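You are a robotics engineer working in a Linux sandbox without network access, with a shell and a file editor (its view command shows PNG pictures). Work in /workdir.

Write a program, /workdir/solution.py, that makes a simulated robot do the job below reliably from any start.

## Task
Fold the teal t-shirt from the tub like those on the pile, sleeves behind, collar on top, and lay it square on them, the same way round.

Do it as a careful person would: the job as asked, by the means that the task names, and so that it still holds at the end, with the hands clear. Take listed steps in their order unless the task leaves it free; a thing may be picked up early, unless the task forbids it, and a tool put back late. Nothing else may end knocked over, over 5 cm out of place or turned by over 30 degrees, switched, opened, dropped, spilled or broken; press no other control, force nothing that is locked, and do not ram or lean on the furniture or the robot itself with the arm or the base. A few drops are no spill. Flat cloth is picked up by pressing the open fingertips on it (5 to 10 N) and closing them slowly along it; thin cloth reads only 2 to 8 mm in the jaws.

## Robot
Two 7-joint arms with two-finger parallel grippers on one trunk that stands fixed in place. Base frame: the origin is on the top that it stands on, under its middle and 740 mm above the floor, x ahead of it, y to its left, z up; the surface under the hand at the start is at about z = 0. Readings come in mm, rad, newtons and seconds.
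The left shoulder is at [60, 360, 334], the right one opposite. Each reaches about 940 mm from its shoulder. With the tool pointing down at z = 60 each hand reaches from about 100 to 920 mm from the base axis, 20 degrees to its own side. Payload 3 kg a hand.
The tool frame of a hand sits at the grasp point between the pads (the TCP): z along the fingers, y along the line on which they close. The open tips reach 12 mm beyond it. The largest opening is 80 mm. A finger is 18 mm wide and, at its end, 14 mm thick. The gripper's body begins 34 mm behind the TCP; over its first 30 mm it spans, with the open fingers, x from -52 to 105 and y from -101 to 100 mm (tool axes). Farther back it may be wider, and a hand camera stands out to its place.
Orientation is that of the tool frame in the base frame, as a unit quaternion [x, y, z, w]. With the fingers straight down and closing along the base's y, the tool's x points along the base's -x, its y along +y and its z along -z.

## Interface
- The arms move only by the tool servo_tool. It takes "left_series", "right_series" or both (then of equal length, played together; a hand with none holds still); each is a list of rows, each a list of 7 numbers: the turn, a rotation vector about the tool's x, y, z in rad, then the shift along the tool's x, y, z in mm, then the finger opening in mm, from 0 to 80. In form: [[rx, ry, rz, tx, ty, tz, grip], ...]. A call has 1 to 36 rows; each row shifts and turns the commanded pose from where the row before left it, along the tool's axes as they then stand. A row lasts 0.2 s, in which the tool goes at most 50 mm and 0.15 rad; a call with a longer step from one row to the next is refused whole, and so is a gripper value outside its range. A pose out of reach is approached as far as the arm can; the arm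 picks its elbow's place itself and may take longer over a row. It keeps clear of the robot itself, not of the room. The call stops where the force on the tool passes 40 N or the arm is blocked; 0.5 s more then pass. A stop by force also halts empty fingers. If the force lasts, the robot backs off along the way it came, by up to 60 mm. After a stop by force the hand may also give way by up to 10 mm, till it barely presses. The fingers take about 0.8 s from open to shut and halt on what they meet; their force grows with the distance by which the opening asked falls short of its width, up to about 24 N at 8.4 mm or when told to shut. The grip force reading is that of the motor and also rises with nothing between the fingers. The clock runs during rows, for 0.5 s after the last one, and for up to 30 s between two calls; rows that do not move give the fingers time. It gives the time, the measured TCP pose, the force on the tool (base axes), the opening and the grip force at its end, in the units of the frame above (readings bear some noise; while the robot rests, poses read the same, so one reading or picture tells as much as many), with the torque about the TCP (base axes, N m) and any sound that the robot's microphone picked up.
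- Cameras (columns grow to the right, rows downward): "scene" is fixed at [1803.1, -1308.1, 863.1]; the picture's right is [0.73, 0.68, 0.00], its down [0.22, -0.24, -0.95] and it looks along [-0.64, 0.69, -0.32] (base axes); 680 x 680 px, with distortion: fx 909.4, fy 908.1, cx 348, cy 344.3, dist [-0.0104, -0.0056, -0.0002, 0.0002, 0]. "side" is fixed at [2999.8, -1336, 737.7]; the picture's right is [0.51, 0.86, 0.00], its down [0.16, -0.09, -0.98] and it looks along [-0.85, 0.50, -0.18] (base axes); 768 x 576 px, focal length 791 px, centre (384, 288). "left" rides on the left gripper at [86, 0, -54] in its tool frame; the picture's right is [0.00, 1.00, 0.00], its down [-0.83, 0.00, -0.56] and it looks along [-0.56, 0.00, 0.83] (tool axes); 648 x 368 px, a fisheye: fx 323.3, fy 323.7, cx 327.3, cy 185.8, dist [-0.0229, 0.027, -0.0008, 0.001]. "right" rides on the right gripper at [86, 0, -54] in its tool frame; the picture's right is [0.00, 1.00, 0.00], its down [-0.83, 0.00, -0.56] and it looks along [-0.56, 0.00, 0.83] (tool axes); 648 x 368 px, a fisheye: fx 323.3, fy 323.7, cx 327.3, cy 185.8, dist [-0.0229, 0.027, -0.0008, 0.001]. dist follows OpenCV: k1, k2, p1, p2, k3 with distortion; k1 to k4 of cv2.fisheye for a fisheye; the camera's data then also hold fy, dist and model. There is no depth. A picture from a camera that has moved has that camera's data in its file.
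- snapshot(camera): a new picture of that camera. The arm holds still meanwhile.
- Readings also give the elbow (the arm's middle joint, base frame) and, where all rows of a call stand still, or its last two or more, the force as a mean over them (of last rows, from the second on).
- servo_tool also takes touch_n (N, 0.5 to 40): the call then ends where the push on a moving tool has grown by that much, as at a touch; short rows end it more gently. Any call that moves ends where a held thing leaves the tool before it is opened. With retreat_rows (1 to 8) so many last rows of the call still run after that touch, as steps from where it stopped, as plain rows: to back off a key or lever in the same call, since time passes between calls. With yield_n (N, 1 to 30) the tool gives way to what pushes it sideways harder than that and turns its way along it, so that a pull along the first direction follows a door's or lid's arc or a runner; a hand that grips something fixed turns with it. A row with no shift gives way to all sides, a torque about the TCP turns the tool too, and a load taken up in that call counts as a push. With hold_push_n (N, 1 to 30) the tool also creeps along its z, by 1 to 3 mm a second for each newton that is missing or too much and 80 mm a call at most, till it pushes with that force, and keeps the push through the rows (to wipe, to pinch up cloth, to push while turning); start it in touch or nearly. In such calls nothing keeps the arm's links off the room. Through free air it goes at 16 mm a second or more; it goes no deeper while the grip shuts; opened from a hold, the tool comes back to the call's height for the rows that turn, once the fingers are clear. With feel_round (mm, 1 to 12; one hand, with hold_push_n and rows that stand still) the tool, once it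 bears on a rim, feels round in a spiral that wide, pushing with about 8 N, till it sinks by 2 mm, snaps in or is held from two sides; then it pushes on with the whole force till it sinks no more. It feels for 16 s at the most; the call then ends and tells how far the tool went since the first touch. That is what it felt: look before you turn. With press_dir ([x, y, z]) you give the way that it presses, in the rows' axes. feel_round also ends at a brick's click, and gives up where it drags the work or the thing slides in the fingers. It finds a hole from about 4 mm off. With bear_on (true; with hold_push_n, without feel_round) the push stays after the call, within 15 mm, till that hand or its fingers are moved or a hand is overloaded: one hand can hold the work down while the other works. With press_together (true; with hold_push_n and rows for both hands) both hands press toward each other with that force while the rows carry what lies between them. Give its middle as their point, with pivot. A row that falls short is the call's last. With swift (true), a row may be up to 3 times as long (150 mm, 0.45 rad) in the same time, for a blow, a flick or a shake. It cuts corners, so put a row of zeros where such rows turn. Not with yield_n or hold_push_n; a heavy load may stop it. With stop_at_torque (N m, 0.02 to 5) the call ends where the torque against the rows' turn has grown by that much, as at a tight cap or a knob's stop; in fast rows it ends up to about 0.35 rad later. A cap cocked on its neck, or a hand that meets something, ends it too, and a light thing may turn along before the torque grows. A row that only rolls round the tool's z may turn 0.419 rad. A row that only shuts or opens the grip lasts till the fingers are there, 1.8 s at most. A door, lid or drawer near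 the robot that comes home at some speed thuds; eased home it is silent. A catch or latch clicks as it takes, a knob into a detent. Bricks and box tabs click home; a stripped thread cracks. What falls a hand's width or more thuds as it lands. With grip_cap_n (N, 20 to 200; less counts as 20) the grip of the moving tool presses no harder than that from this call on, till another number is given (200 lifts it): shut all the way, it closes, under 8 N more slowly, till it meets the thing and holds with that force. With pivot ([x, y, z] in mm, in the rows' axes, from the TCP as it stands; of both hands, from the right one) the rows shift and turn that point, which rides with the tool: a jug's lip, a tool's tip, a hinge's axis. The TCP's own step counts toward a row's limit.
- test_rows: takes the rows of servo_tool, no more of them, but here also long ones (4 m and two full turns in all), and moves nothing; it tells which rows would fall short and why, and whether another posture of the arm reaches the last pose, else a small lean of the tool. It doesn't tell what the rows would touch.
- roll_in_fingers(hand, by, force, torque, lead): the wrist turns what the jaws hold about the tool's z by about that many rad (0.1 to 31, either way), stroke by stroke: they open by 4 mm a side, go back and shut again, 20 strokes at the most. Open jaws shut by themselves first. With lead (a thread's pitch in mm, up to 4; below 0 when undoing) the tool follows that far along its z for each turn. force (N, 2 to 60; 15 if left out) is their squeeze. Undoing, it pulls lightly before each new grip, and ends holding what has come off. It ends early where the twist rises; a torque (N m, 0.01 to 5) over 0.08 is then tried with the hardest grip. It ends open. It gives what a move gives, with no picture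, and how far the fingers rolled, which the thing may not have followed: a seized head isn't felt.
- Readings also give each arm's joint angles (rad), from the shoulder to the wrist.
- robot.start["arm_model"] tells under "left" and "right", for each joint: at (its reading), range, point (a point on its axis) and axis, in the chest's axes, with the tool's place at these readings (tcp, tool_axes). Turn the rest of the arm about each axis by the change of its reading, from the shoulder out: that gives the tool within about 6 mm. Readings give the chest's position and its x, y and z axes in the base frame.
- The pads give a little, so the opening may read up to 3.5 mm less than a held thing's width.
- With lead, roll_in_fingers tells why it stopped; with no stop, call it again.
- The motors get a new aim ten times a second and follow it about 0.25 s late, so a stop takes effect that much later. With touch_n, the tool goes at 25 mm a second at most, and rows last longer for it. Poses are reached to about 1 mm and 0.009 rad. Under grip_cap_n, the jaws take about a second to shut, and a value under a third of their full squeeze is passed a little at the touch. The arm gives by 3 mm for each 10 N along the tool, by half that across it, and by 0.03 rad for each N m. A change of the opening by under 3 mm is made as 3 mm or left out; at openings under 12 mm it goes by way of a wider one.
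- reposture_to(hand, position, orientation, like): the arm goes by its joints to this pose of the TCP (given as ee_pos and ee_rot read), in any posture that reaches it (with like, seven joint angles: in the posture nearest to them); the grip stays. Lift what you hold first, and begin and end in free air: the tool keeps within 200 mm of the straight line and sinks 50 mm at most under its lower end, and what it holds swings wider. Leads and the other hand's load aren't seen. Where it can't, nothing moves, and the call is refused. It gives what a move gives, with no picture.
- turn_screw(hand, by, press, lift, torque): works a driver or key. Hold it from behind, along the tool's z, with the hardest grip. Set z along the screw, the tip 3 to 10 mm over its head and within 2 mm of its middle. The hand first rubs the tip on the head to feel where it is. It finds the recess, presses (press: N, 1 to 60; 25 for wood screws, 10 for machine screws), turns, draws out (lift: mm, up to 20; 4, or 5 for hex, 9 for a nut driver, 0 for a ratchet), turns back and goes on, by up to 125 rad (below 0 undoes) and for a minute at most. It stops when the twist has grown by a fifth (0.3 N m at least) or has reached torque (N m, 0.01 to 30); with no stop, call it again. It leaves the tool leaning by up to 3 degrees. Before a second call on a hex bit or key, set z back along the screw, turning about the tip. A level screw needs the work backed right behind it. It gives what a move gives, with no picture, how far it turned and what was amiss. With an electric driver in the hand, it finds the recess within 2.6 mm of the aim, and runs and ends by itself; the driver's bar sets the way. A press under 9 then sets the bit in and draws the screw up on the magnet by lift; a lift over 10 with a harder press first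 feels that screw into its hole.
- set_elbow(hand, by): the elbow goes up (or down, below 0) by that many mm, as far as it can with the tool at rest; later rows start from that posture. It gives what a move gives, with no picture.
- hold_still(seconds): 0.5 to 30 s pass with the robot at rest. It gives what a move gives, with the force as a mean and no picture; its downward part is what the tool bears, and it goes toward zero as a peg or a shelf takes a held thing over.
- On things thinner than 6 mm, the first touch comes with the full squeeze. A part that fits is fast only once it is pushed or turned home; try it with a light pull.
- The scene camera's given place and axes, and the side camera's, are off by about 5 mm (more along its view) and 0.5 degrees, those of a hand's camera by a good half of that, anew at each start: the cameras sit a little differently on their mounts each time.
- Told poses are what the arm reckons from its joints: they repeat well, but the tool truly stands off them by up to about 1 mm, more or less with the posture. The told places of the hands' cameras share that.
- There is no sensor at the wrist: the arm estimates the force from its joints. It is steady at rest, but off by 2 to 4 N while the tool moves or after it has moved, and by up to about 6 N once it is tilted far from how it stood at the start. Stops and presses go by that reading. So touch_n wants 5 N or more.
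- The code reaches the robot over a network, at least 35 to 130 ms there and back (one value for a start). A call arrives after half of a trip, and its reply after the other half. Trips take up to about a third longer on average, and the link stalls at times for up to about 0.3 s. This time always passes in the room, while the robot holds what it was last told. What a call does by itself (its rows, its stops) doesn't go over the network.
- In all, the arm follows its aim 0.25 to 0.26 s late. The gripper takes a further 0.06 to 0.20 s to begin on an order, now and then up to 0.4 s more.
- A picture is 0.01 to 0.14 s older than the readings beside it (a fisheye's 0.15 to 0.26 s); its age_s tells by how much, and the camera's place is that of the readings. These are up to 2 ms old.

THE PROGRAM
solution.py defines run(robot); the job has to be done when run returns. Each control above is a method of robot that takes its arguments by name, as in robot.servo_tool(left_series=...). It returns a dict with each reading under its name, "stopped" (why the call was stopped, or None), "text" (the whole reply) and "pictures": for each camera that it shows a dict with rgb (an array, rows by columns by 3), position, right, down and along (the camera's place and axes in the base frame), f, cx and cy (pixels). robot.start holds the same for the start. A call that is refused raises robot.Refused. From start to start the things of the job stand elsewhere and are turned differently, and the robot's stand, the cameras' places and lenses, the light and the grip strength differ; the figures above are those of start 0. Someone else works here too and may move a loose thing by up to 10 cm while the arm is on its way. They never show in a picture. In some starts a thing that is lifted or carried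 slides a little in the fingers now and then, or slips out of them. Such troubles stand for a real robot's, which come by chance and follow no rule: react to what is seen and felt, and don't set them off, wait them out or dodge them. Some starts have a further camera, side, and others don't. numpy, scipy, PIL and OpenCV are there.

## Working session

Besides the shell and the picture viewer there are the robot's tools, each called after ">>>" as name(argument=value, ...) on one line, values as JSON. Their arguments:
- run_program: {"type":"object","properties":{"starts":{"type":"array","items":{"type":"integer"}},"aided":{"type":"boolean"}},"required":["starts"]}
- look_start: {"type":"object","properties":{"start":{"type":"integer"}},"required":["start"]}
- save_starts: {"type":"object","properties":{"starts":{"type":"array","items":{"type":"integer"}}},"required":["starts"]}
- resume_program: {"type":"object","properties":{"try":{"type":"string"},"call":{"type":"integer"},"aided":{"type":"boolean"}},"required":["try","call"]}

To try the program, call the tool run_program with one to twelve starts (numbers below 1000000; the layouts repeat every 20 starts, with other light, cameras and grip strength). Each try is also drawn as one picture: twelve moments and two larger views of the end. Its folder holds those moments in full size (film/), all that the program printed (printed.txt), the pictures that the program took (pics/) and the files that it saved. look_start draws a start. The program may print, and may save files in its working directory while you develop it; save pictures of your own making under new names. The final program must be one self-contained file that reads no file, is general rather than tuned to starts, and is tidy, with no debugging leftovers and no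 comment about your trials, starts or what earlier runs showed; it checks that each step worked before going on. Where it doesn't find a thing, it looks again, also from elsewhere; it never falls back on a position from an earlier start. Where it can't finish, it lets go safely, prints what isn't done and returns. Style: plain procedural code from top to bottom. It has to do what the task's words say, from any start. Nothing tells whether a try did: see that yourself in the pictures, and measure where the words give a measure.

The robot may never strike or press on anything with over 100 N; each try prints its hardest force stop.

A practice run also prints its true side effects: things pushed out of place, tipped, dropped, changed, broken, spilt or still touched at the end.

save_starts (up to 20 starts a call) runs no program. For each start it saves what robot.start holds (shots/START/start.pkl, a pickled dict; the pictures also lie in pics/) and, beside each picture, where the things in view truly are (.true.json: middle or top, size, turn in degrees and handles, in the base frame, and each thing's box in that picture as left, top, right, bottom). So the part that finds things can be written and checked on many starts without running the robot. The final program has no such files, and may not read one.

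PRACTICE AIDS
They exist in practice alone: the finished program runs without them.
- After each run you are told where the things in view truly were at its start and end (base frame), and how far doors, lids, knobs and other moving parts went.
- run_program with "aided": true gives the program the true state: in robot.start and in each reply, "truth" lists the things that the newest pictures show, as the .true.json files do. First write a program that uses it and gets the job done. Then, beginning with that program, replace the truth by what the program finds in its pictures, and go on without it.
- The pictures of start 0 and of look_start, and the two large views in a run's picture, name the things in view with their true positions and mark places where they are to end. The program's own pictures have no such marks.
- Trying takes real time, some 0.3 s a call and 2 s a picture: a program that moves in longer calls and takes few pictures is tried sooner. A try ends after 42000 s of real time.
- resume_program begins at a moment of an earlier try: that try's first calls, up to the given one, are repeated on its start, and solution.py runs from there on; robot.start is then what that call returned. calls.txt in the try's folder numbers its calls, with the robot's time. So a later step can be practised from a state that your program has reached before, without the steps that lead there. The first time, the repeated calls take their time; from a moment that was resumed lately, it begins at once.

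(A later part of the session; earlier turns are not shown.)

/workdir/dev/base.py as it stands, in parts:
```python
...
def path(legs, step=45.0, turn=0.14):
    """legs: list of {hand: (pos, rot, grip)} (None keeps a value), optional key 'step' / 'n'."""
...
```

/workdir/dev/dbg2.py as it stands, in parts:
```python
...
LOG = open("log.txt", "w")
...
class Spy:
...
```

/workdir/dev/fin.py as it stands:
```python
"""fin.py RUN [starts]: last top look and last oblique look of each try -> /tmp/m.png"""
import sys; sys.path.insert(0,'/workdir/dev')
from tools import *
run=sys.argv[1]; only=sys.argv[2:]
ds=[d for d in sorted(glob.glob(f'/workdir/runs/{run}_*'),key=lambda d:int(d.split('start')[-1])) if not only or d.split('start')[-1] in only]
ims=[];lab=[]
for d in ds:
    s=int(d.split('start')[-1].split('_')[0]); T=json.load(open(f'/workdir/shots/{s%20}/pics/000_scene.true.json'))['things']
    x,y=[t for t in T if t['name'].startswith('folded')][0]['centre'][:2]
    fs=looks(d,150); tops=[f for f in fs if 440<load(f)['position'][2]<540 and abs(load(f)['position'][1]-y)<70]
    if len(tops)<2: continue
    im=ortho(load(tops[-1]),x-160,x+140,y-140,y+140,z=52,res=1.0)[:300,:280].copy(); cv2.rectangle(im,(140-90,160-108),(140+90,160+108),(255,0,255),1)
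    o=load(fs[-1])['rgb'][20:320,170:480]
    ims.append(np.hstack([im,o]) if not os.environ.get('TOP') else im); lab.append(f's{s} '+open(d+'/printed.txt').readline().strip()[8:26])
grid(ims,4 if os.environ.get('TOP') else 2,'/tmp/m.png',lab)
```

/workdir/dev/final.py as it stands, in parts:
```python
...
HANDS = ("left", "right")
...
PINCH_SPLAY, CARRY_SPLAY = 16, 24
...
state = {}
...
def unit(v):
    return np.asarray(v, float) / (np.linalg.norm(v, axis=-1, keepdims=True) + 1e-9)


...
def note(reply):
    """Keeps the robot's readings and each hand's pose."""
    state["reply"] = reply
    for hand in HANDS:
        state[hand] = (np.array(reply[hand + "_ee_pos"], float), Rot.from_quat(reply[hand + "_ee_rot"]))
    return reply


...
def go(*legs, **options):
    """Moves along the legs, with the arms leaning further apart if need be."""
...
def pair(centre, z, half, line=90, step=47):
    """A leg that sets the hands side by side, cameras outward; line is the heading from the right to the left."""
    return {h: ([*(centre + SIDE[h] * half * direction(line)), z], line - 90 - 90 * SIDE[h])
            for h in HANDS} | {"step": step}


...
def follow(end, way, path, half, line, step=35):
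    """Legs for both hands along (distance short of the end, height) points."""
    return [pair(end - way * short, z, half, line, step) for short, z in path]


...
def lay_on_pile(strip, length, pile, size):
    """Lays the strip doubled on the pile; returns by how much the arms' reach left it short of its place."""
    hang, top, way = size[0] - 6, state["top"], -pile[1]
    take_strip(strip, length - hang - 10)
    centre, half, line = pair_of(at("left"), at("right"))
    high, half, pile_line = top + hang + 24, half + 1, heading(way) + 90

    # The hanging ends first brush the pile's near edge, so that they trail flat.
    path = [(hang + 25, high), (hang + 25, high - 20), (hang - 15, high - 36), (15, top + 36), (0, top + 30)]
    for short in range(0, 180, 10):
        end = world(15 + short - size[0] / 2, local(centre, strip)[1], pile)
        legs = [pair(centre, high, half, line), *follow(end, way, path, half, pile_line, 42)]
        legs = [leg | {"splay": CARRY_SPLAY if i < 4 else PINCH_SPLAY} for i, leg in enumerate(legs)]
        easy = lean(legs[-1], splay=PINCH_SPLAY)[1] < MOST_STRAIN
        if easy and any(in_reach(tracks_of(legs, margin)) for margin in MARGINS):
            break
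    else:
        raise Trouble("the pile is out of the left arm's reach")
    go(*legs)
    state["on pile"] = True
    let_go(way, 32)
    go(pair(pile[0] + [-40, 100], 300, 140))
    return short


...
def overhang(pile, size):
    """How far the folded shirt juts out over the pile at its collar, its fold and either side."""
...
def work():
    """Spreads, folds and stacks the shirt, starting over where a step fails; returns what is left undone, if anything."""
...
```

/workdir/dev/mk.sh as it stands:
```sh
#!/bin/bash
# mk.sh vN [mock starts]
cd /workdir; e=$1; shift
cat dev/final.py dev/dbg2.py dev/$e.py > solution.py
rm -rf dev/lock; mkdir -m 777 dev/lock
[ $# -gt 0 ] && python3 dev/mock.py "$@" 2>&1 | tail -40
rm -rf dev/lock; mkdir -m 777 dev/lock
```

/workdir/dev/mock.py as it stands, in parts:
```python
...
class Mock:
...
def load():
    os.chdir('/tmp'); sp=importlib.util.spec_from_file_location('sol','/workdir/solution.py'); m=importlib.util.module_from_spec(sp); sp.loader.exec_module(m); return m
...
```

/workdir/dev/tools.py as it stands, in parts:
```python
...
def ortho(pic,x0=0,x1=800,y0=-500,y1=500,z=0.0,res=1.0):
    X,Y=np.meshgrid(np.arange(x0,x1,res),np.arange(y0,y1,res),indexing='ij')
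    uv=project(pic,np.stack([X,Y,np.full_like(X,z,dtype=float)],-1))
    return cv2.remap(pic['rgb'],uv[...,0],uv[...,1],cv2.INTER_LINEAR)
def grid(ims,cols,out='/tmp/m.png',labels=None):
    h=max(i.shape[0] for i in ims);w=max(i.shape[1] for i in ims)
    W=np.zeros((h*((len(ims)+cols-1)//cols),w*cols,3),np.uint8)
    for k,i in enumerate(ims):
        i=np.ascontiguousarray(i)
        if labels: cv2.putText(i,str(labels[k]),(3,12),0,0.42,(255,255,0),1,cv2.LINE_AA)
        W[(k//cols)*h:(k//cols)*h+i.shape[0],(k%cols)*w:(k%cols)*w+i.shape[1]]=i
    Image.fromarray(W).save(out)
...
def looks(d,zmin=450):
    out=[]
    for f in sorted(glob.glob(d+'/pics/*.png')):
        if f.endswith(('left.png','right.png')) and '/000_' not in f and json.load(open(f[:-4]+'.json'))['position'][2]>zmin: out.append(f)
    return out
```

View /tmp/m.png

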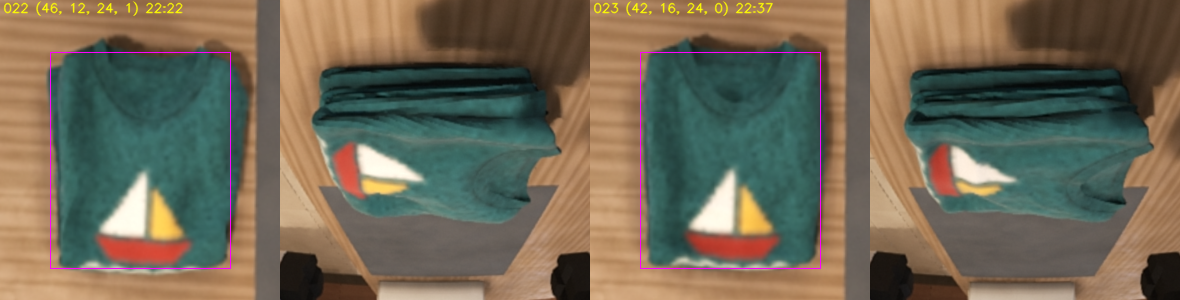

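```bash
cd /workdir
python3 - <<'E'
s=open('dev/final.py').read()
def rep(a,b,n=1):
    global s
    assert s.count(a)==n,(a,s.count(a)); s=s.replace(a,b)
rep('''        legs = [pair(centre, high, half, line), *follow(end, way, path, half, pile_line, 42)]
        legs = [leg | {"splay": CARRY_SPLAY if i < 4 else PINCH_SPLAY} for i, leg in enumerate(legs)]
''','''        over, *down = follow(end, way, path, half, pile_line, 42)
        legs = [leg | {"splay": CARRY_SPLAY} for leg in (pair(centre, high, half, line), over, {"rows": 3}, *down[:2])]
        legs += [leg | {"splay": PINCH_SPLAY} for leg in down[2:]]
''')
open('dev/final.py','w').write(s)
E
cat > dev/v19.py <<'E'


def setup():
    pass


def run(robot):
    spy = Spy(robot)
    a = np.array
    state.update({"robot": spy, "grip": dict.fromkeys(HANDS, 80), "on pile": False, "edge": 654, "centre": a([464., 68]), "top": 41.0, "pile area": 42500,
                  "boxes": {"tub": (a([332., 326]), a([652., 638]), 72), "pile": (a([376., -364]), a([592., -184]), 41)}})
    note(robot.start)
    strip, length, pile, size = (a([653., 5]), unit([-0.996, 0.092])), 420, (a([484., -274]), a([-1., 0])), a([217., 181])
    g = globals()
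    g["CARRY_SPLAY"] = 20
    g["fold_and_stack"] = lambda *a: None
    g["LAST_ROUND"] = state["reply"]["time_s"] + 190
    print("VARIANT redo", time.strftime("%H:%M"))
    try:
        lay_on_pile(strip, length, pile, size)
        print("jut", overhang(pile, size).round())
        print(work())
    except Exception:
        traceback.print_exc(file=LOG)
        LOG.flush()
        print("EXC", traceback.format_exc()[-250:])
    print(time.strftime("%H:%M"))
E
dev/mk.sh v19; python3 - <<'E'
import sys; sys.path.insert(0,'/workdir/dev')
import mock, numpy as np
for i in range(1):
    m=mock.load(); r=mock.Mock(14); r.polys=lambda s:[([(376,-364),(592,-364),(592,-184),(376,-184)],40,(40,110,100)),([(560,-304),(580,-304),(580,-244),(560,-244)],40,(200,40,30)),([(300,-30),(620,-30),(620,170),(300,170)],4,(40,110,100))]
    r.start['left_ee_pos']=r.st['left_ee_pos']=[380,479,419]; r.start['right_ee_pos']=r.st['right_ee_pos']=[445,-287,434]
    m.run(r); print(r.warn)
E
dev/mk.sh v19
```

```text
VARIANT redo 22:46
jut [-2. -2. -2. -2.]
the shirt didn't come to lie flat, so it isn't folded
22:46
set()
```

>>> resume_program(try="017_start134", call=70, aided=true)

```text
start 134: the program ran to its end; ended at 323 s after 88 calls; force stops 0; side effects: none; picture: runs/024_start134/film.png
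truly, at the start (base frame, mm): teal t-shirt middle [463.0, 200.0, 31.0], its own corners (two of the hem, then the upper outer ends) [[454.0, 233.0, 8.0], [446.0, 207.0, 1.0], [375.0, 146.0, 1.0], [565.0, 223.0, 2.0]], the middle of its top edge [479.0, 155.0, 2.0], 21% lying open; white washing tub middle [498.0, 463.0, 35.0], turned 90.0 degrees; folded teal t-shirt middle [484.0, -275.0, 31.0], turned 91.0 degrees; folded teal t-shirt middle [485.0, -278.0, 10.0], turned 89.0 degrees
truly, at the end (base frame, mm): teal t-shirt middle [443.0, 44.0, 5.0], its own corners (two of the hem, then the upper outer ends) [[634.0, -111.0, 2.0], [628.0, 200.0, 1.0], [340.0, 267.0, 1.0], [346.0, -164.0, 1.0]], the middle of its top edge [246.0, 45.0, 2.0], 91% lying open; white washing tub middle [498.0, 463.0, 35.0], turned 90.0 degrees
VARIANT redo 22:47
jut [12. -4.  4. 10.]
None
00:18
```

```bash
cd /workdir; grep -vE "^#|snap|truth|choose|stretch" runs/024_start134/log.txt | cut -c1-140 | head -70; python3 - <<'E'
import sys; sys.path.insert(0,'dev')
from tools import *
fs=looks('runs/024_start134',440)
grid([ortho(load(f),130,720,-400,350,z=4,res=2.5) for f in fs],4,labels=[os.path.basename(f) for f in fs])
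E
```

```text
    >lay_on_pile
    >take_strip
    >pinch {left:([459, 65],-95.3),right:([451, -19],84.7)}
    <pinch True
    <lay_on_pile 0
    >overhang
    <overhang [12, -4, 4, 10]
    >take_off_pile
    >take_by_end
    >pinch {left:([394, -208],-86),right:([404, -352],94)}
    <pinch True
    >shake_out
    <shake_out [1, -09]
    shirt mask83756 print 6.54e+03 pilebox ([370, -384],[596, -188],41)
    >fit_shirt
    <fit_shirt (([331, 131],[0.86, -0.51]),379,0.241)
    >take_by_end
    >pinch {left:([366, 152],-96.3),right:([348, -12],83.7)}
    <pinch True
    >shake_out
    <shake_out [1, -09]
    shirt mask94752 print 6.12e+03 pilebox ([370, -384],[594, -188],41)
    >take_by_hem
    >take_by_end
    >pinch {left:([616, 150],-93.5),right:([600, -110],86.5)}
    <pinch True
    >fling
    shirt mask96184 print 6e+03 pilebox ([372, -384],[596, -188],41)
    >fit_shirt
    <fit_shirt (([510, -136],[05, 1]),385,0.42)
    >take_by_end
    >pinch {left:([448, 220],-94),right:([424, -120],86)}
    <pinch True
    >shake_out
    <shake_out [1, -09]
    shirt mask110444 print 2.63e+03 pilebox ([370, -384],[596, -188],41)
    >take_by_hem
    >take_by_end
    >pinch {left:([662, 170],-100),right:([612, -106],79.7)}
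    <pinch True
    >fling
    shirt mask138160 print 6.97e+03 pilebox ([372, -384],[596, -188],41)
    >fit_shirt
    <fit_shirt (([648, 46],[-1, 01]),414,0.95)
```

View /tmp/m.png

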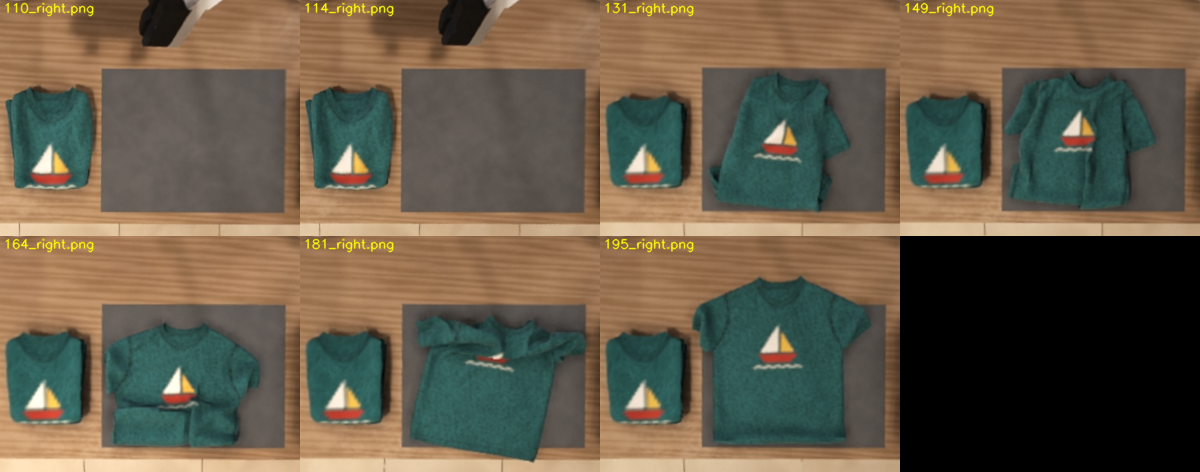

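```bash
cd /workdir
cat > dev/v20.py <<'E'


def setup():
    g = globals()
    g["LAST_RESTART"], g["LAST_ROUND"] = 0, 200
    print("VARIANT - top %.1f" % state["top"])
E
dev/mk.sh v20 0 3 6 11 16
```

```text
VARIANT - top 40.8
The shirt is folded and lies on the pile.
0 t=145 cpu=7 ['([410,', '([680,', '0'] ['11', '12'] 
VARIANT - top 42.5
The shirt is folded and lies on the pile.
3 t=142 cpu=4 ['([360,', '([620,', '110'] ['11', '12'] t=8 right q7
VARIANT - top 40.6
The shirt is folded and lies on the pile.
6 t=142 cpu=5 ['([420,', '([670,', '70'] ['11', '12'] 
VARIANT - top 41.7
The shirt is folded and lies on the pile.
11 t=130 cpu=4 ['([310,', '([570,', '0'] ['11', '12'] 
VARIANT - top 43.8
The shirt is folded and lies on the pile.
16 t=146 cpu=6 ['([250,', '([530,', '0'] ['11', '12'] t=38 left wrist 220 t=44 ARMS -10 t=44 ARMS -20
```

>>> run_program(starts=[176,196,183,166,171,165,172,182,180,167,174,186], aided=true)

```text
start 176: the program ran to its end; ended at 191 s after 104 calls; force stops 0; side effects: none; picture: runs/025_start176/film.png
truly, at the start (base frame, mm): teal t-shirt middle [405.0, 307.0, 31.0], its own corners (two of the hem, then the upper outer ends) [[387.0, 336.0, 8.0], [386.0, 309.0, 1.0], [332.0, 233.0, 1.0], [497.0, 353.0, 2.0]], the middle of its top edge [431.0, 267.0, 2.0], 21% lying open; white washing tub middle [390.0, 560.0, 35.0], turned 90.0 degrees; folded teal t-shirt middle [384.0, -175.0, 31.0], turned 91.0 degrees; folded teal t-shirt middle [385.0, -178.0, 10.0], turned 89.0 degrees
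truly, at the end (base frame, mm): teal t-shirt middle [392.0, -171.0, 56.0], its own corners (two of the hem, then the upper outer ends) [[288.0, -234.0, 43.0], [305.0, -126.0, 51.0], [331.0, -194.0, 51.0], [336.0, -129.0, 75.0]], the middle of its top edge [282.0, -178.0, 43.0], 26% lying open; folded teal t-shirt middle [384.0, -175.0, 31.0], turned 91.0 degrees; folded teal t-shirt middle [385.0, -178.0, 10.0], turned 89.0 degrees; white washing tub middle [390.0, 560.0, 35.0], turned 90.0 degrees; white linen tray middle [285.0, -240.0, -170.0], turned 90.0 degrees
VARIANT - top 31.0
The shirt is folded and lies on the pile.

start 196: the program ran to its end; ended at 251 s after 138 calls; force stops 1, the hardest at 53 N; side effects: none; picture: runs/025_start196/film.png
truly, at the start (base frame, mm): teal t-shirt middle [405.0, 307.0, 31.0], its own corners (two of the hem, then the upper outer ends) [[387.0, 336.0, 8.0], [386.0, 309.0, 1.0], [332.0, 233.0, 1.0], [497.0, 353.0, 2.0]], the middle of its top edge [431.0, 267.0, 2.0], 21% lying open; white washing tub middle [390.0, 560.0, 35.0], turned 90.0 degrees; folded teal t-shirt middle [384.0, -175.0, 31.0], turned 91.0 degrees; folded teal t-shirt middle [385.0, -178.0, 10.0], turned 89.0 degrees
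truly, at the end (base frame, mm): teal t-shirt middle [469.0, 189.0, 19.0], its own corners (two of the hem, then the upper outer ends) [[448.0, 6.0, 18.0], [453.0, -34.0, 6.0], [417.0, 195.0, 3.0], [517.0, 227.0, 19.0]], the middle of its top edge [451.0, 364.0, 11.0], 35% lying open; folded teal t-shirt middle [384.0, -175.0, 31.0], turned 91.0 degrees; folded teal t-shirt middle [385.0, -178.0, 10.0], turned 89.0 degrees; white washing tub middle [390.0, 560.0, 35.0], turned 90.0 degrees; white linen tray middle [285.0, -240.0, -170.0], turned 90.0 degrees
VARIANT - top 43.8
A step failed: a move stopped in row 8 (left hand): the force on the tool passed its limit at 53 N (the readings are from after the stop); the commanded pose is now the measured one
Not done: the shirt didn't come to lie flat, so it isn't folded

start 183: the program ran to its end; ended at 217 s after 117 calls; force stops 0; side effects: none; picture: runs/025_start183/film.png
truly, at the start (base frame, mm): teal t-shirt middle [477.0, -22.0, 31.0], its own corners (two of the hem, then the upper outer ends) [[461.0, 8.0, 8.0], [458.0, -19.0, 1.0], [400.0, -92.0, 1.0], [572.0, 19.0, 2.0]], the middle of its top edge [501.0, -63.0, 2.0], 22% lying open; white washing tub middle [482.0, 256.0, 35.0], turned 89.0 degrees; folded teal t-shirt middle [484.0, -475.0, 31.0], turned 91.0 degrees; folded teal t-shirt middle [485.0, -478.0, 10.0], turned 89.0 degrees
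truly, at the end (base frame, mm): teal t-shirt middle [493.0, -481.0, 54.0], its own corners (two of the hem, then the upper outer ends) [[360.0, -506.0, 47.0], [366.0, -480.0, 73.0], [484.0, -512.0, 63.0], [473.0, -426.0, 56.0]], the middle of its top edge [417.0, -456.0, 68.0], 26% lying open; folded teal t-shirt middle [486.0, -475.0, 31.0], turned 91.0 degrees; folded teal t-shirt middle [487.0, -478.0, 10.0], turned 88.0 degrees; white linen tray middle [385.0, -540.0, -170.0], turned 90.0 degrees
VARIANT - top 36.0
A step failed: the pile's top isn't in view
Not done: the shirt isn't folded neatly on the pile: the pile's top isn't in view

start 166: the program ran to its end; ended at 187 s after 101 calls; force stops 0; side effects: none; picture: runs/025_start166/film.png
truly, at the start (base frame, mm): teal t-shirt middle [566.0, 47.0, 31.0], its own corners (two of the hem, then the upper outer ends) [[544.0, 73.0, 8.0], [547.0, 46.0, 1.0], [506.0, -38.0, 1.0], [650.0, 107.0, 2.0]], the middle of its top edge [598.0, 11.0, 2.0], 21% lying open; white washing tub middle [529.0, 312.0, 35.0], turned 90.0 degrees; folded teal t-shirt middle [527.0, -419.0, 31.0], turned 91.0 degrees; folded teal t-shirt middle [528.0, -423.0, 10.0], turned 89.0 degrees
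truly, at the end (base frame, mm): teal t-shirt middle [524.0, -427.0, 56.0], its own corners (two of the hem, then the upper outer ends) [[422.0, -456.0, 64.0], [416.0, -424.0, 57.0], [473.0, -483.0, 53.0], [483.0, -365.0, 61.0]], the middle of its top edge [434.0, -415.0, 62.0], 23% lying open; folded teal t-shirt middle [527.0, -419.0, 31.0], turned 91.0 degrees; folded teal t-shirt middle [528.0, -423.0, 10.0], turned 89.0 degrees
VARIANT - top 38.8
The shirt is folded and lies on the pile.

start 171: the program ran to its end; ended at 173 s after 94 calls; force stops 0; side effects: none; picture: runs/025_start171/film.png
truly, at the start (base frame, mm): teal t-shirt middle [479.0, 24.0, 31.0], its own corners (two of the hem, then the upper outer ends) [[473.0, 58.0, 8.0], [462.0, 33.0, 1.0], [386.0, -21.0, 1.0], [582.0, 36.0, 2.0]], the middle of its top edge [490.0, -22.0, 2.0], 21% lying open; white washing tub middle [431.0, 308.0, 35.0], turned 89.0 degrees; folded teal t-shirt middle [434.0, -425.0, 31.0], turned 91.0 degrees; folded teal t-shirt middle [435.0, -428.0, 10.0], turned 89.0 degrees
truly, at the end (base frame, mm): teal t-shirt middle [446.0, -428.0, 56.0], its own corners (two of the hem, then the upper outer ends) [[354.0, -456.0, 61.0], [356.0, -422.0, 55.0], [400.0, -447.0, 53.0], [401.0, -368.0, 62.0]], the middle of its top edge [336.0, -437.0, 43.0], 25% lying open; folded teal t-shirt middle [434.0, -425.0, 31.0], turned 91.0 degrees; folded teal t-shirt middle [435.0, -428.0, 10.0], turned 89.0 degrees; white linen tray middle [335.0, -490.0, -170.0], turned 90.0 degrees; white washing tub middle [431.0, 308.0, 35.0], turned 89.0 degrees
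VARIANT - top 39.2
The shirt is folded and lies on the pile.

start 165: the program ran to its end; ended at 175 s after 93 calls; force stops 0; side effects: none; picture: runs/025_start165/film.png
truly, at the start (base frame, mm): teal t-shirt middle [466.0, 244.0, 31.0], its own corners (two of the hem, then the upper outer ends) [[469.0, 278.0, 8.0], [452.0, 257.0, 1.0], [364.0, 226.0, 1.0], [569.0, 227.0, 2.0]], the middle of its top edge [464.0, 196.0, 2.0], 21% lying open; white washing tub middle [443.0, 503.0, 35.0], turned 90.0 degrees; folded teal t-shirt middle [434.0, -225.0, 31.0], turned 91.0 degrees; folded teal t-shirt middle [435.0, -228.0, 10.0], turned 89.0 degrees
truly, at the end (base frame, mm): teal t-shirt middle [439.0, -234.0, 56.0], its own corners (two of the hem, then the upper outer ends) [[366.0, -276.0, 63.0], [349.0, -247.0, 54.0], [403.0, -264.0, 49.0], [398.0, -171.0, 53.0]], the middle of its top edge [335.0, -232.0, 44.0], 24% lying open; folded teal t-shirt middle [434.0, -225.0, 31.0], turned 91.0 degrees; folded teal t-shirt middle [435.0, -228.0, 10.0], turned 89.0 degrees; white washing tub middle [443.0, 503.0, 35.0], turned 90.0 degrees; white linen tray middle [335.0, -290.0, -170.0], turned 90.0 degrees
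VARIANT - top 34.3
The shirt is folded and lies on the pile.

start 172: the program ran to its end; ended at 188 s after 104 calls; force stops 0; side effects: none; picture: runs/025_start172/film.png
truly, at the start (base frame, mm): teal t-shirt middle [493.0, 238.0, 31.0], its own corners (two of the hem, then the upper outer ends) [[472.0, 265.0, 8.0], [474.0, 238.0, 1.0], [428.0, 156.0, 1.0], [580.0, 293.0, 2.0]], the middle of its top edge [523.0, 201.0, 2.0], 22% lying open; white washing tub middle [552.0, 503.0, 35.0], turned 89.0 degrees; folded teal t-shirt middle [534.0, -225.0, 31.0], turned 91.0 degrees; folded teal t-shirt middle [535.0, -228.0, 10.0], turned 89.0 degrees
truly, at the end (base frame, mm): teal t-shirt middle [543.0, -223.0, 57.0], its own corners (two of the hem, then the upper outer ends) [[475.0, -241.0, 54.0], [452.0, -210.0, 59.0], [480.0, -270.0, 64.0], [490.0, -173.0, 62.0]], the middle of its top edge [437.0, -214.0, 44.0], 26% lying open; folded teal t-shirt middle [534.0, -225.0, 31.0], turned 91.0 degrees; folded teal t-shirt middle [535.0, -228.0, 10.0], turned 89.0 degrees; white linen tray middle [435.0, -290.0, -170.0], turned 90.0 degrees; white washing tub middle [552.0, 503.0, 35.0], turned 89.0 degrees
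VARIANT - top 38.3
The shirt is folded and lies on the pile.

start 182: the program ran to its end; ended at 190 s after 104 calls; force stops 0; side effects: none; picture: runs/025_start182/film.png
truly, at the start (base frame, mm): teal t-shirt middle [480.0, 277.0, 31.0], its own corners (two of the hem, then the upper outer ends) [[468.0, 309.0, 8.0], [461.0, 283.0, 1.0], [395.0, 217.0, 1.0], [579.0, 306.0, 2.0]], the middle of its top edge [498.0, 233.0, 2.0], 21% lying open; folded teal t-shirt middle [484.0, -175.0, 31.0], turned 91.0 degrees; folded teal t-shirt middle [485.0, -178.0, 10.0], turned 89.0 degrees; white washing tub middle [490.0, 560.0, 35.0], turned 90.0 degrees
truly, at the end (base frame, mm): teal t-shirt middle [492.0, -183.0, 56.0], its own corners (two of the hem, then the upper outer ends) [[421.0, -224.0, 48.0], [404.0, -174.0, 48.0], [460.0, -190.0, 61.0], [435.0, -129.0, 62.0]], the middle of its top edge [380.0, -188.0, 57.0], 26% lying open; folded teal t-shirt middle [484.0, -175.0, 31.0], turned 91.0 degrees; folded teal t-shirt middle [485.0, -178.0, 10.0], turned 89.0 degrees; white washing tub middle [490.0, 560.0, 35.0], turned 90.0 degrees; white linen tray middle [385.0, -240.0, -170.0], turned 90.0 degrees
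VARIANT - top 34.0
The shirt is folded and lies on the pile.

start 180: the program ran to its end; ended at 185 s after 106 calls; force stops 0; side effects: none; picture: runs/025_start180/film.png
truly, at the start (base frame, mm): teal t-shirt middle [587.0, 171.0, 31.0], its own corners (two of the hem, then the upper outer ends) [[577.0, 204.0, 8.0], [569.0, 178.0, 1.0], [499.0, 116.0, 1.0], [688.0, 195.0, 2.0]], the middle of its top edge [603.0, 127.0, 2.0], 21% lying open; white washing tub middle [533.0, 404.0, 35.0], turned 89.0 degrees; folded teal t-shirt middle [534.0, -325.0, 31.0], turned 91.0 degrees; folded teal t-shirt middle [535.0, -328.0, 10.0], turned 89.0 degrees
truly, at the end (base frame, mm): teal t-shirt middle [542.0, -328.0, 56.0], its own corners (two of the hem, then the upper outer ends) [[447.0, -342.0, 64.0], [438.0, -292.0, 55.0], [492.0, -380.0, 51.0], [487.0, -272.0, 63.0]], the middle of its top edge [437.0, -322.0, 56.0], 24% lying open; folded teal t-shirt middle [534.0, -325.0, 31.0], turned 91.0 degrees; folded teal t-shirt middle [535.0, -328.0, 10.0], turned 89.0 degrees; white linen tray middle [435.0, -390.0, -170.0], turned 90.0 degrees; white washing tub middle [533.0, 404.0, 35.0], turned 89.0 degrees
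VARIANT - top 35.6
The shirt is folded and lies on the pile.

start 167: the program ran to its end; ended at 169 s after 93 calls; force stops 0; side effects: none; picture: runs/025_start167/film.png
truly, at the start (base frame, mm): teal t-shirt middle [498.0, 132.0, 31.0], its own corners (two of the hem, then the upper outer ends) [[491.0, 166.0, 8.0], [481.0, 141.0, 1.0], [405.0, 86.0, 1.0], [601.0, 146.0, 2.0]], the middle of its top edge [510.0, 86.0, 2.0], 21% lying open; folded teal t-shirt middle [534.0, -325.0, 31.0], turned 91.0 degrees; white washing tub middle [547.0, 417.0, 35.0], turned 90.0 degrees; folded teal t-shirt middle [535.0, -328.0, 10.0], turned 89.0 degrees; new diaphragm middle [525.0, -10.0, -172.0], turned 90.0 degrees; fill valve body middle [520.0, -160.0, -142.0], turned 90.0 degrees
truly, at the end (base frame, mm): teal t-shirt middle [548.0, -324.0, 56.0], its own corners (two of the hem, then the upper outer ends) [[465.0, -355.0, 58.0], [449.0, -279.0, 46.0], [495.0, -342.0, 65.0], [483.0, -284.0, 67.0]], the middle of its top edge [453.0, -314.0, 43.0], 25% lying open; folded teal t-shirt middle [534.0, -325.0, 31.0], turned 91.0 degrees; folded teal t-shirt middle [535.0, -328.0, 10.0], turned 89.0 degrees; white linen tray middle [435.0, -390.0, -170.0], turned 90.0 degrees; white washing tub middle [547.0, 417.0, 35.0], turned 90.0 degrees
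VARIANT - top 44.3
The shirt is folded and lies on the pile.

start 174: the program ran to its end; ended at 158 s after 93 calls; force stops 0; side effects: none; picture: runs/025_start174/film.png
truly, at the start (base frame, mm): teal t-shirt middle [463.0, 200.0, 31.0], its own corners (two of the hem, then the upper outer ends) [[454.0, 233.0, 8.0], [446.0, 207.0, 1.0], [375.0, 146.0, 1.0], [565.0, 223.0, 2.0]], the middle of its top edge [479.0, 155.0, 2.0], 21% lying open; white washing tub middle [498.0, 463.0, 35.0], turned 90.0 degrees; folded teal t-shirt middle [484.0, -275.0, 31.0], turned 91.0 degrees; folded teal t-shirt middle [485.0, -278.0, 10.0], turned 89.0 degrees
truly, at the end (base frame, mm): teal t-shirt middle [488.0, -274.0, 54.0], its own corners (two of the hem, then the upper outer ends) [[386.0, -314.0, 53.0], [396.0, -246.0, 49.0], [428.0, -308.0, 52.0], [461.0, -203.0, 62.0]], the middle of its top edge [381.0, -276.0, 44.0], 26% lying open; folded teal t-shirt middle [484.0, -275.0, 31.0], turned 91.0 degrees; folded teal t-shirt middle [485.0, -278.0, 10.0], turned 89.0 degrees; white washing tub middle [498.0, 463.0, 35.0], turned 90.0 degrees; white linen tray middle [385.0, -340.0, -170.0], turned 90.0 degrees
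VARIANT - top 35.5
The shirt is folded and lies on the pile.

start 186: the program ran to its end; ended at 182 s after 101 calls; force stops 0; side effects: none; picture: runs/025_start186/film.png
truly, at the start (base frame, mm): teal t-shirt middle [566.0, 47.0, 31.0], its own corners (two of the hem, then the upper outer ends) [[544.0, 73.0, 8.0], [547.0, 46.0, 1.0], [506.0, -38.0, 1.0], [650.0, 107.0, 2.0]], the middle of its top edge [598.0, 11.0, 2.0], 21% lying open; white washing tub middle [529.0, 312.0, 35.0], turned 90.0 degrees; folded teal t-shirt middle [527.0, -419.0, 31.0], turned 91.0 degrees; folded teal t-shirt middle [528.0, -423.0, 10.0], turned 89.0 degrees
truly, at the end (base frame, mm): teal t-shirt middle [531.0, -418.0, 56.0], its own corners (two of the hem, then the upper outer ends) [[425.0, -452.0, 51.0], [438.0, -394.0, 54.0], [473.0, -429.0, 52.0], [485.0, -370.0, 63.0]], the middle of its top edge [427.0, -414.0, 57.0], 24% lying open; folded teal t-shirt middle [527.0, -419.0, 31.0], turned 91.0 degrees; folded teal t-shirt middle [528.0, -423.0, 10.0], turned 89.0 degrees; white linen tray middle [435.0, -490.0, -170.0], turned 90.0 degrees
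VARIANT - top 32.8
The shirt is folded and lies on the pile.
```

```bash
cd /workdir; python3 dev/fin.py 025; for d in runs/025_*; do echo ${d##*start} $(grep -h "widths" $d/log.txt | tail -1| cut -c11-) $(grep -h "<overhang\|<lay_on" $d/log.txt| cut -c14-) $(grep truth $d/log.txt | tail -1 | grep -o "top_z:[0-9]*") $(grep -c "blocked" $d/log.txt) $(grep -c "pinch False" $d/log.txt) $(grep -c "test " $d/log.txt); done
```

```text
165 ((-83,88),(-83,80),(-80,82),(-83,83),(-85,85)) ile 0 [8, -0, -4, 4] top_z:79 0 0 0
166 ((-80,86),(-77,77),(-77,78),(-79,80),(-82,82)) ile 80 [5, -3, -3, 2] top_z:84 0 0 0
167 ((-96,91),(-86,87),(-80,84),(-82,82),(-84,81)) ile 0 [-4, 10, 12, 2] top_z:78 0 0 0
171 ((-87,84),(-88,88),(-85,87),(-85,86),(-91,84)) ile 0 [2, 7, -5, 2] top_z:79 0 0 1
172 ((-83,84),(-86,85),(-84,85),(-82,81),(-83,82)) ile 0 [-0, 4, 9, -4] top_z:77 0 0 0
174 ((-84,83),(-86,85),(-83,86),(-85,84),(-85,84)) ile 0 [12, -0, 11, -0] top_z:76 0 0 0
176 ((-83,80),(-82,83),(-80,83),(-81,82),(-86,81)) ile 0 [6, 2, 7, 4] top_z:82 0 0 0
180 ((-81,80),(-80,78),(-77,78),(-80,80),(-82,82)) ile 0 [-0, -0, 1, -2] top_z:76 1 0 0
182 ((-84,84),(-84,83),(-82,83),(-82,83),(-85,81)) ile 0 [4, 2, -4, 8] top_z:83 0 0 0
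183 ((-83,84),(-83,82),(-83,82),(-81,82),(-85,84)) ile 130 [18, -2, -3, 2] top_z:81 0 0 0
186 ((-91,88),(-86,86),(-80,86),(-84,82),(-85,82)) ile 80 [4, -1, 5, -3] top_z:80 0 0 0
196 ((-85,74),(-88,91),(-91,92),(-90,89),(-94,87)) top_z:63 0 0 0
```

View /tmp/m.png

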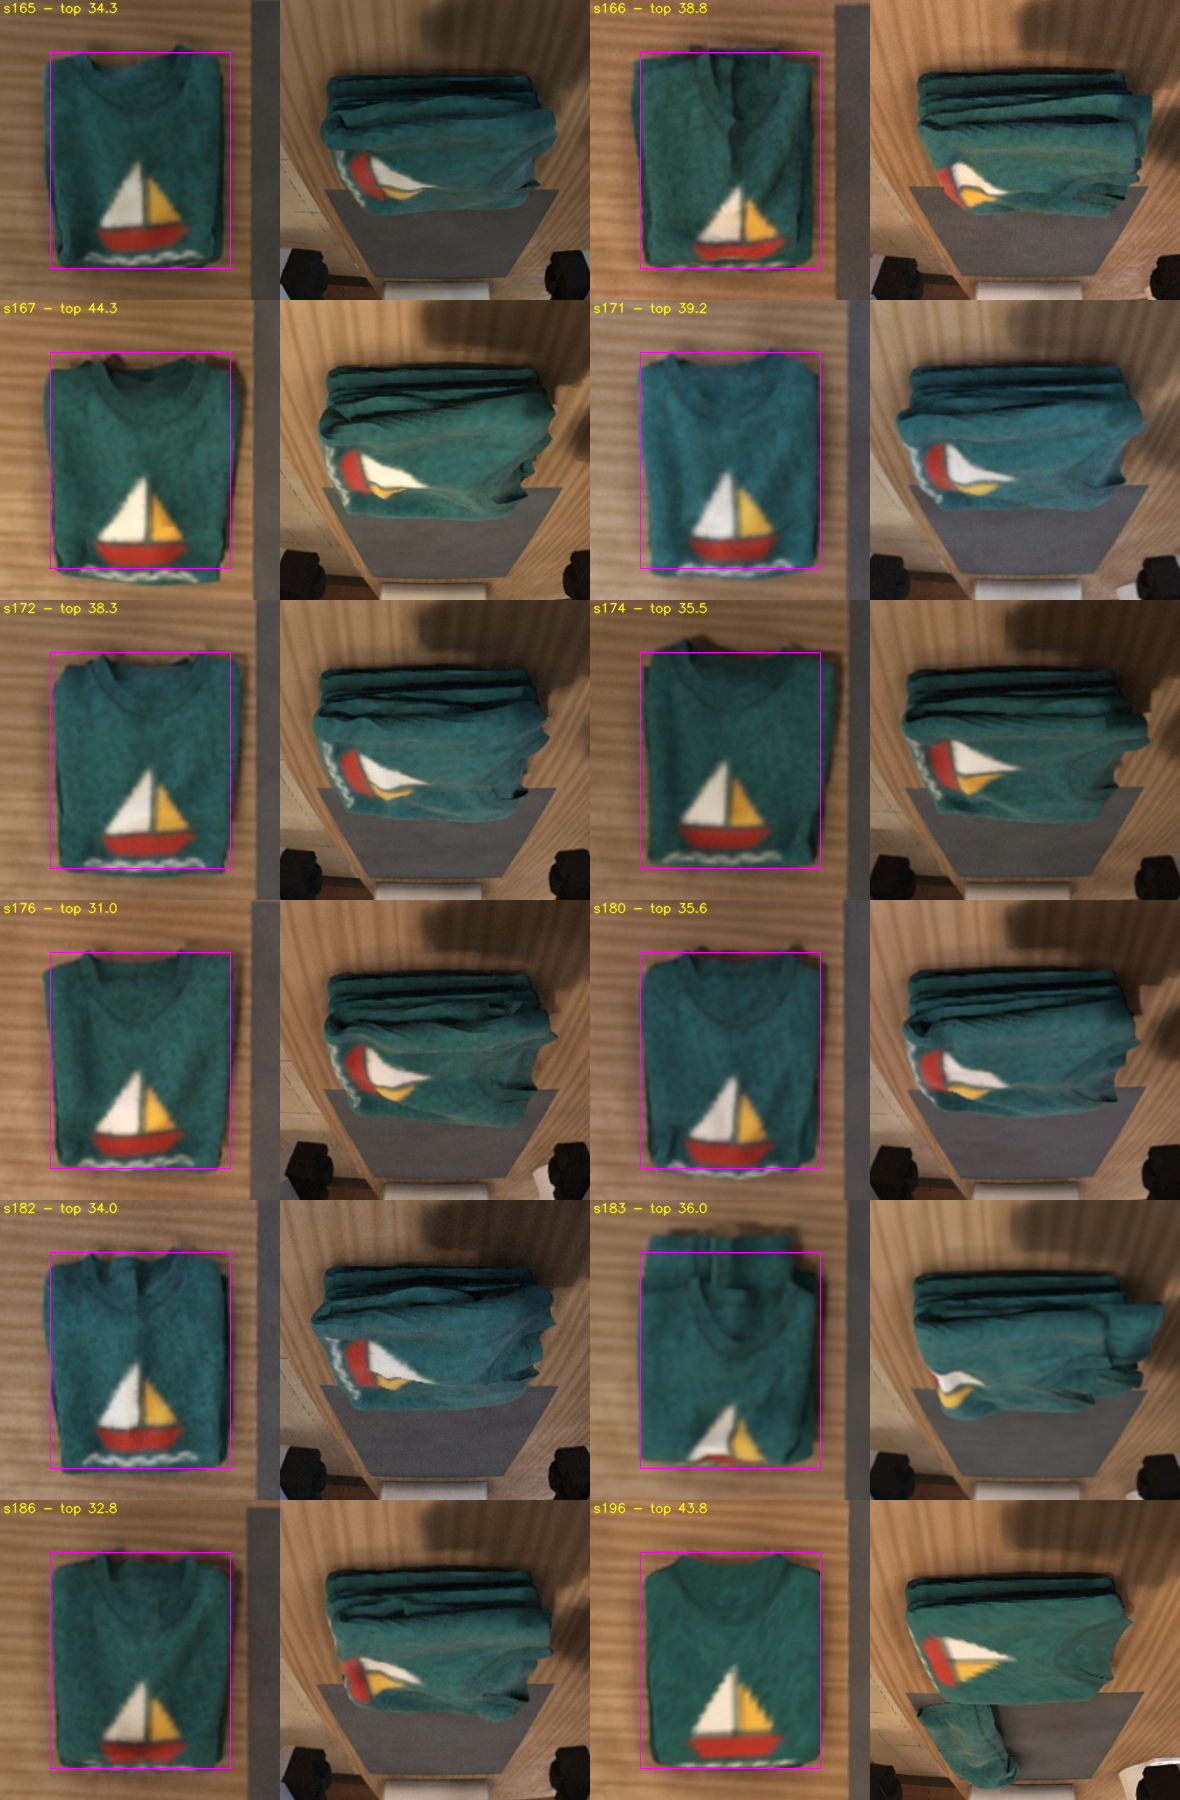

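```bash
cd /workdir; grep -A14 ">measure_pile" runs/025_start196/log.txt | cut -c1-260; grep "<fit\|<choose" runs/025_start196/log.txt; echo; grep -A32 ">take_strip" runs/025_start183/log.txt | grep -v snap | cut -c1-230; echo; for s in 166 186; do grep -A17 ">take_strip" runs/025_start$s/log.txt | grep -E "hold_push|move 2[0-9]|move 3[0-9]|move 1[0-9]" | cut -c1-230; done; grep -B3 -A2 blocked runs/025_start180/log.txt | cut -c1-260
```

```text
    >measure_pile
#t=155.2 r=3137 move 9 {}  | l 380,480,421 F0,-1,0 w80.0 f0 lean0 e-92,395,621 | r 347,-184,435 F-1,0,0 w80.0 f0 lean24 e201,-626,457
    snap right
    truth {centre:(318,147,11),top_z:39,own_corners:((522,134,3),(514,142,2),(222,121,1),(202,187,14)),lies_open:0.5,neck:(128,118,2)}
    <measure_pile (([384, -171],[-1, -02]),[219, 181])
    >lay_on_pile
    >take_strip
    >pinch {left:([344, 187],-90.5),right:([343, 103],89.5)}
#t=161.3 r=3226 move 21 {}  | l 345,187,19 F0,-1,5 w43.9 f0 lean12 e260,347,592 | r 343,101,17 F-2,0,0 w43.9 f0 lean15 e347,-304,479
#t=164.7 r=3383 move 5 {'hold_push_n': 8, 'grip_cap_n': 20}  | l 345,187,19 F0,0,4 w4.2 f19 lean11 e258,343,591 | r 343,103,16 F0,-2,8 w3.4 f24 lean16 e348,-302,477
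    <pinch True
#t=166.8 r=3494 move 1 {}  | l 346,187,20 F0,-1,0 w43.8 f0 lean11 e258,343,593 | r 343,103,16 F0,-2,8 w3.4 f23 lean16 e348,-302,477
    >pinch {left:([344, 193],-90.4)}
#t=169.6 r=3596 move 8 {} row 8 (left hand): the force on the tool passed its limit at 53 N (th | l 342,192,18 F0,0,5 w44.1 f0 lean7 e238,322,605 | r 344,103,17 F-1,-1,-2 w3.4 f24 lean15 e348,-302,478
    !pinch a move stopped in row 8 (left hand): the force on the tool passed its limit at 53 N (the readings are from after the sto
    <fit_shirt (([479, 406],[-0.78, -0.62]),245,-0.507)
    <choose_lay ([250, 210],[-0.87, 0.5],60)
    <choose_lay ([530, 130],[1, 0],90)
    <fit_shirt (([554, 138],[-1, -02]),422,0.91)
    <fit_shirt (([464, 265],[-0.64, -0.77]),218,-0.556)
    <choose_lay ([250, 210],[-0.87, 0.5],60)
    <choose_lay ([530, 130],[1, 0],90)

    >take_strip
    >pinch {left:([463, -131],-90.1),right:([463, -215],89.9)}
#t=147.4 r=2930 move 20 {}  | l 464,-130,18 F-1,0,4 w44.5 f1 lean15 e307,224,498 | r 462,-213,19 F-1,0,1 w43.8 f1 lean16 e262,-332,588
#t=151.2 r=3131 move 5 {'hold_push_n': 8, 'grip_cap_n': 20}  | l 464,-131,18 F-1,1,8 w7.2 f23 lean15 e307,222,498 | r 462,-212,18 F-2,-1,6 w7.2 f21 lean16 e263,-334,587
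    <pinch True
#t=159.8 r=3573 move 31 {}  | l 448,-438,67 F-6,0,7 w6.9 f22 lean43 e244,91,306 | r 447,-520,65 F-5,1,6 w7.4 f22 lean16 e216,-408,616
#t=162.1 r=3686 move 1 {}  | l 450,-437,70 F0,1,3 w31.4 f0 lean43 e246,92,308 | r 448,-519,65 F-2,-1,1 w32.2 f0 lean15 e216,-408,616
#t=163.6 r=3728 move 3 {}  | l 458,-438,172 F-1,0,0 w31.7 f0 lean42 e257,104,381 | r 456,-522,173 F-2,0,-1 w32.2 f0 lean15 e128,-395,651
#t=165.6 r=3733 move 6 {}  | l 443,-238,299 F-1,0,0 w31.7 f0 lean0 e253,202,544 | r 445,-520,299 F-1,-1,0 w32.2 f0 lean0 e23,-365,657
    <lay_on_pile 130
    >draw_forward ([484, -480],[-1, 0]) [217, 181] 130 133
    >pinch {right:([436, -480],90)}
#t=171.2 r=3773 move 24 {}  | l 379,479,423 F0,0,1 w80.0 f0 lean0 e-74,318,628 | r 436,-480,63 F-4,0,11 w40.5 f0 lean0 e200,-393,626
#t=175.6 r=3927 move 9 {'hold_push_n': 8, 'grip_cap_n': 20}  | l 379,479,423 F0,0,1 w80.0 f0 lean0 e-74,318,628 | r 436,-480,63 F-3,-2,5 w4.2 f40 lean0 e200,-393,626
    <pinch True
#t=178.2 r=3994 move 9 {}  | l 379,479,423 F0,0,0 w80.0 f0 lean0 e-74,318,628 | r 568,-480,71 F-2,0,0 w4.6 f22 lean0 e257,-394,592
#t=179.4 r=4022 move 1 {}  | l 379,479,423 F0,0,0 w80.0 f0 lean0 e-74,318,628 | r 568,-480,70 F-1,0,0 w31.5 f0 lean0 e257,-395,591
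#t=180.7 r=4044 move 3 {}  | l 379,479,423 F0,0,0 w80.0 f0 lean0 e-74,318,629 | r 567,-479,181 F-1,0,0 w31.7 f0 lean0 e184,-384,634
    >overhang
#t=184.3 r=4053 move 14 {}  | l 380,480,420 F0,0,1 w80.0 f0 lean0 e-72,319,629 | r 448,-481,435 F-1,0,0 w80.0 f0 lean24 e-98,-387,618
    truth {centre:(482,-483,55),top_z:81,own_corners:((358,-506,46),(364,-480,72),(468,-517,63),(448,-432,55)),lies_open:0.24,neck:(396,-468,66)}
    <overhang [18, -2, -3, 2]
    >draw_forward ([484, -480],[-1, 0]) [217, 181] 14.5 14.5
    >pinch {right:([551, -480],90)}
#t=188.8 r=4081 move 17 {}  | l 379,479,419 F0,1,0 w80.0 f0 lean0 e-74,319,628 | r 550,-480,63 F-2,-1,9 w40.2 f1 lean0 e254,-394,595
#t=193.2 r=4238 move 9 {'hold_push_n': 8, 'grip_cap_n': 20}  | l 379,479,419 F0,1,0 w80.0 f0 lean0 e-74,319,628 | r 549,-480,63 F-2,0,6 w6.6 f30 lean0 e253,-392,595
    <pinch True
#t=194.4 r=4278 move 2 {}  | l 379,479,419 F0,1,0 w80.0 f0 lean0 e-74,319,628 | r 563,-480,71 F-2,0,-2 w6.6 f30 lean0 e255,-392,593
#t=200.0 r=4475 move 1 {}  | l 379,479,419 F0,1,0 w80.0 f0 lean0 e-74,319,628 | r 564,-480,71 F-2,0,0 w32.5 f0 lean0 e254,-393,594
#t=201.3 r=4514 move 3 {}  | l 379,479,419 F-1,1,0 w80.0 f0 lean0 e-74,319,628 | r 562,-480,181 F-2,0,-1 w32.5 f0 lean0 e182,-384,636
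    >overhang
#t=204.9 r=4529 move 14 {}  | l 379,479,419 F0,0,0 w80.0 f0 lean0 e-73,318,628 | r 447,-481,435 F-1,0,1 w79.8 f0 lean24 e-100,-390,616

#t=144.8 r=2833 move 20 {}  | l 500,-85,19 F0,0,2 w43.8 f1 lean16 e311,242,505 | r 495,-168,18 F0,0,5 w44.1 f0 lean15 e270,-299,577
#t=148.8 r=3034 move 5 {'hold_push_n': 8, 'grip_cap_n': 20}  | l 500,-87,18 F1,-1,8 w5.9 f31 lean16 e312,242,504 | r 495,-168,18 F-2,0,9 w6.3 f18 lean15 e271,-299,575
#t=156.0 r=3401 move 29 {}  | l 540,-381,66 F-3,0,8 w6.3 f22 lean44 e286,125,310 | r 543,-463,66 F-6,1,5 w6.3 f19 lean16 e256,-381,593
#t=166.6 r=3620 move 23 {}  | l 381,478,423 F1,0,0 w79.8 f0 lean0 e-78,341,629 | r 531,-421,65 F-3,0,4 w40.2 f0 lean0 e242,-365,604
#t=171.7 r=3806 move 9 {'hold_push_n': 8, 'grip_cap_n': 20}  | l 381,478,423 F1,0,0 w79.8 f0 lean0 e-78,341,629 | r 531,-421,63 F-4,0,8 w3.8 f22 lean0 e243,-366,604
#t=142.6 r=2703 move 20 {}  | l 508,-31,18 F-2,3,4 w44.5 f0 lean15 e308,264,522 | r 505,-114,19 F0,0,4 w43.7 f0 lean15 e277,-285,565
#t=145.6 r=2847 move 5 {'hold_push_n': 8, 'grip_cap_n': 20}  | l 508,-31,18 F0,2,7 w5.0 f22 lean15 e308,262,522 | r 505,-114,18 F0,-2,8 w5.6 f18 lean16 e278,-285,565
#t=153.0 r=3188 move 29 {}  | l 543,-376,65 F-5,3,10 w5.0 f21 lean37 e275,115,323 | r 546,-460,63 F-6,0,10 w6.2 f20 lean16 e258,-385,592
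#t=164.0 r=3475 move 23 {}  | l 379,479,419 F1,1,-1 w80.1 f0 lean0 e-88,359,625 | r 534,-419,60 F-2,-1,7 w40.0 f1 lean0 e246,-368,602
#t=167.6 r=3670 move 9 {'hold_push_n': 8, 'grip_cap_n': 20}  | l 379,479,419 F1,0,-1 w80.1 f0 lean0 e-88,359,625 | r 533,-419,60 F-2,-1,7 w5.0 f24 lean0 e246,-368,602
    >lay_on_pile
    >take_strip
    >pinch {left:([508, 26],-96.6),right:([498, -58],83.4)}
#t=155.0 r=3005 move 21 {} row 21 (left hand): the arm was blocked (arm near the other arm); the | l 505,24,34 F0,1,0 w43.6 f0 lean16 e289,283,553 | r 499,-57,34 F0,0,0 w44.0 f0 lean15 e279,-285,564
#t=159.3 r=3039 move 14 {}  | l 508,26,19 F0,0,3 w43.6 f0 lean16 e318,317,528 | r 499,-57,19 F0,1,2 w44.0 f0 lean16 e270,-250,558
#t=162.2 r=3165 move 5 {'hold_push_n': 8, 'grip_cap_n': 20}  | l 508,25,18 F0,-1,7 w4.8 f26 lean16 e317,313,530 | r 499,-56,18 F-1,1,11 w5.5 f22 lean15 e271,-248,557
```

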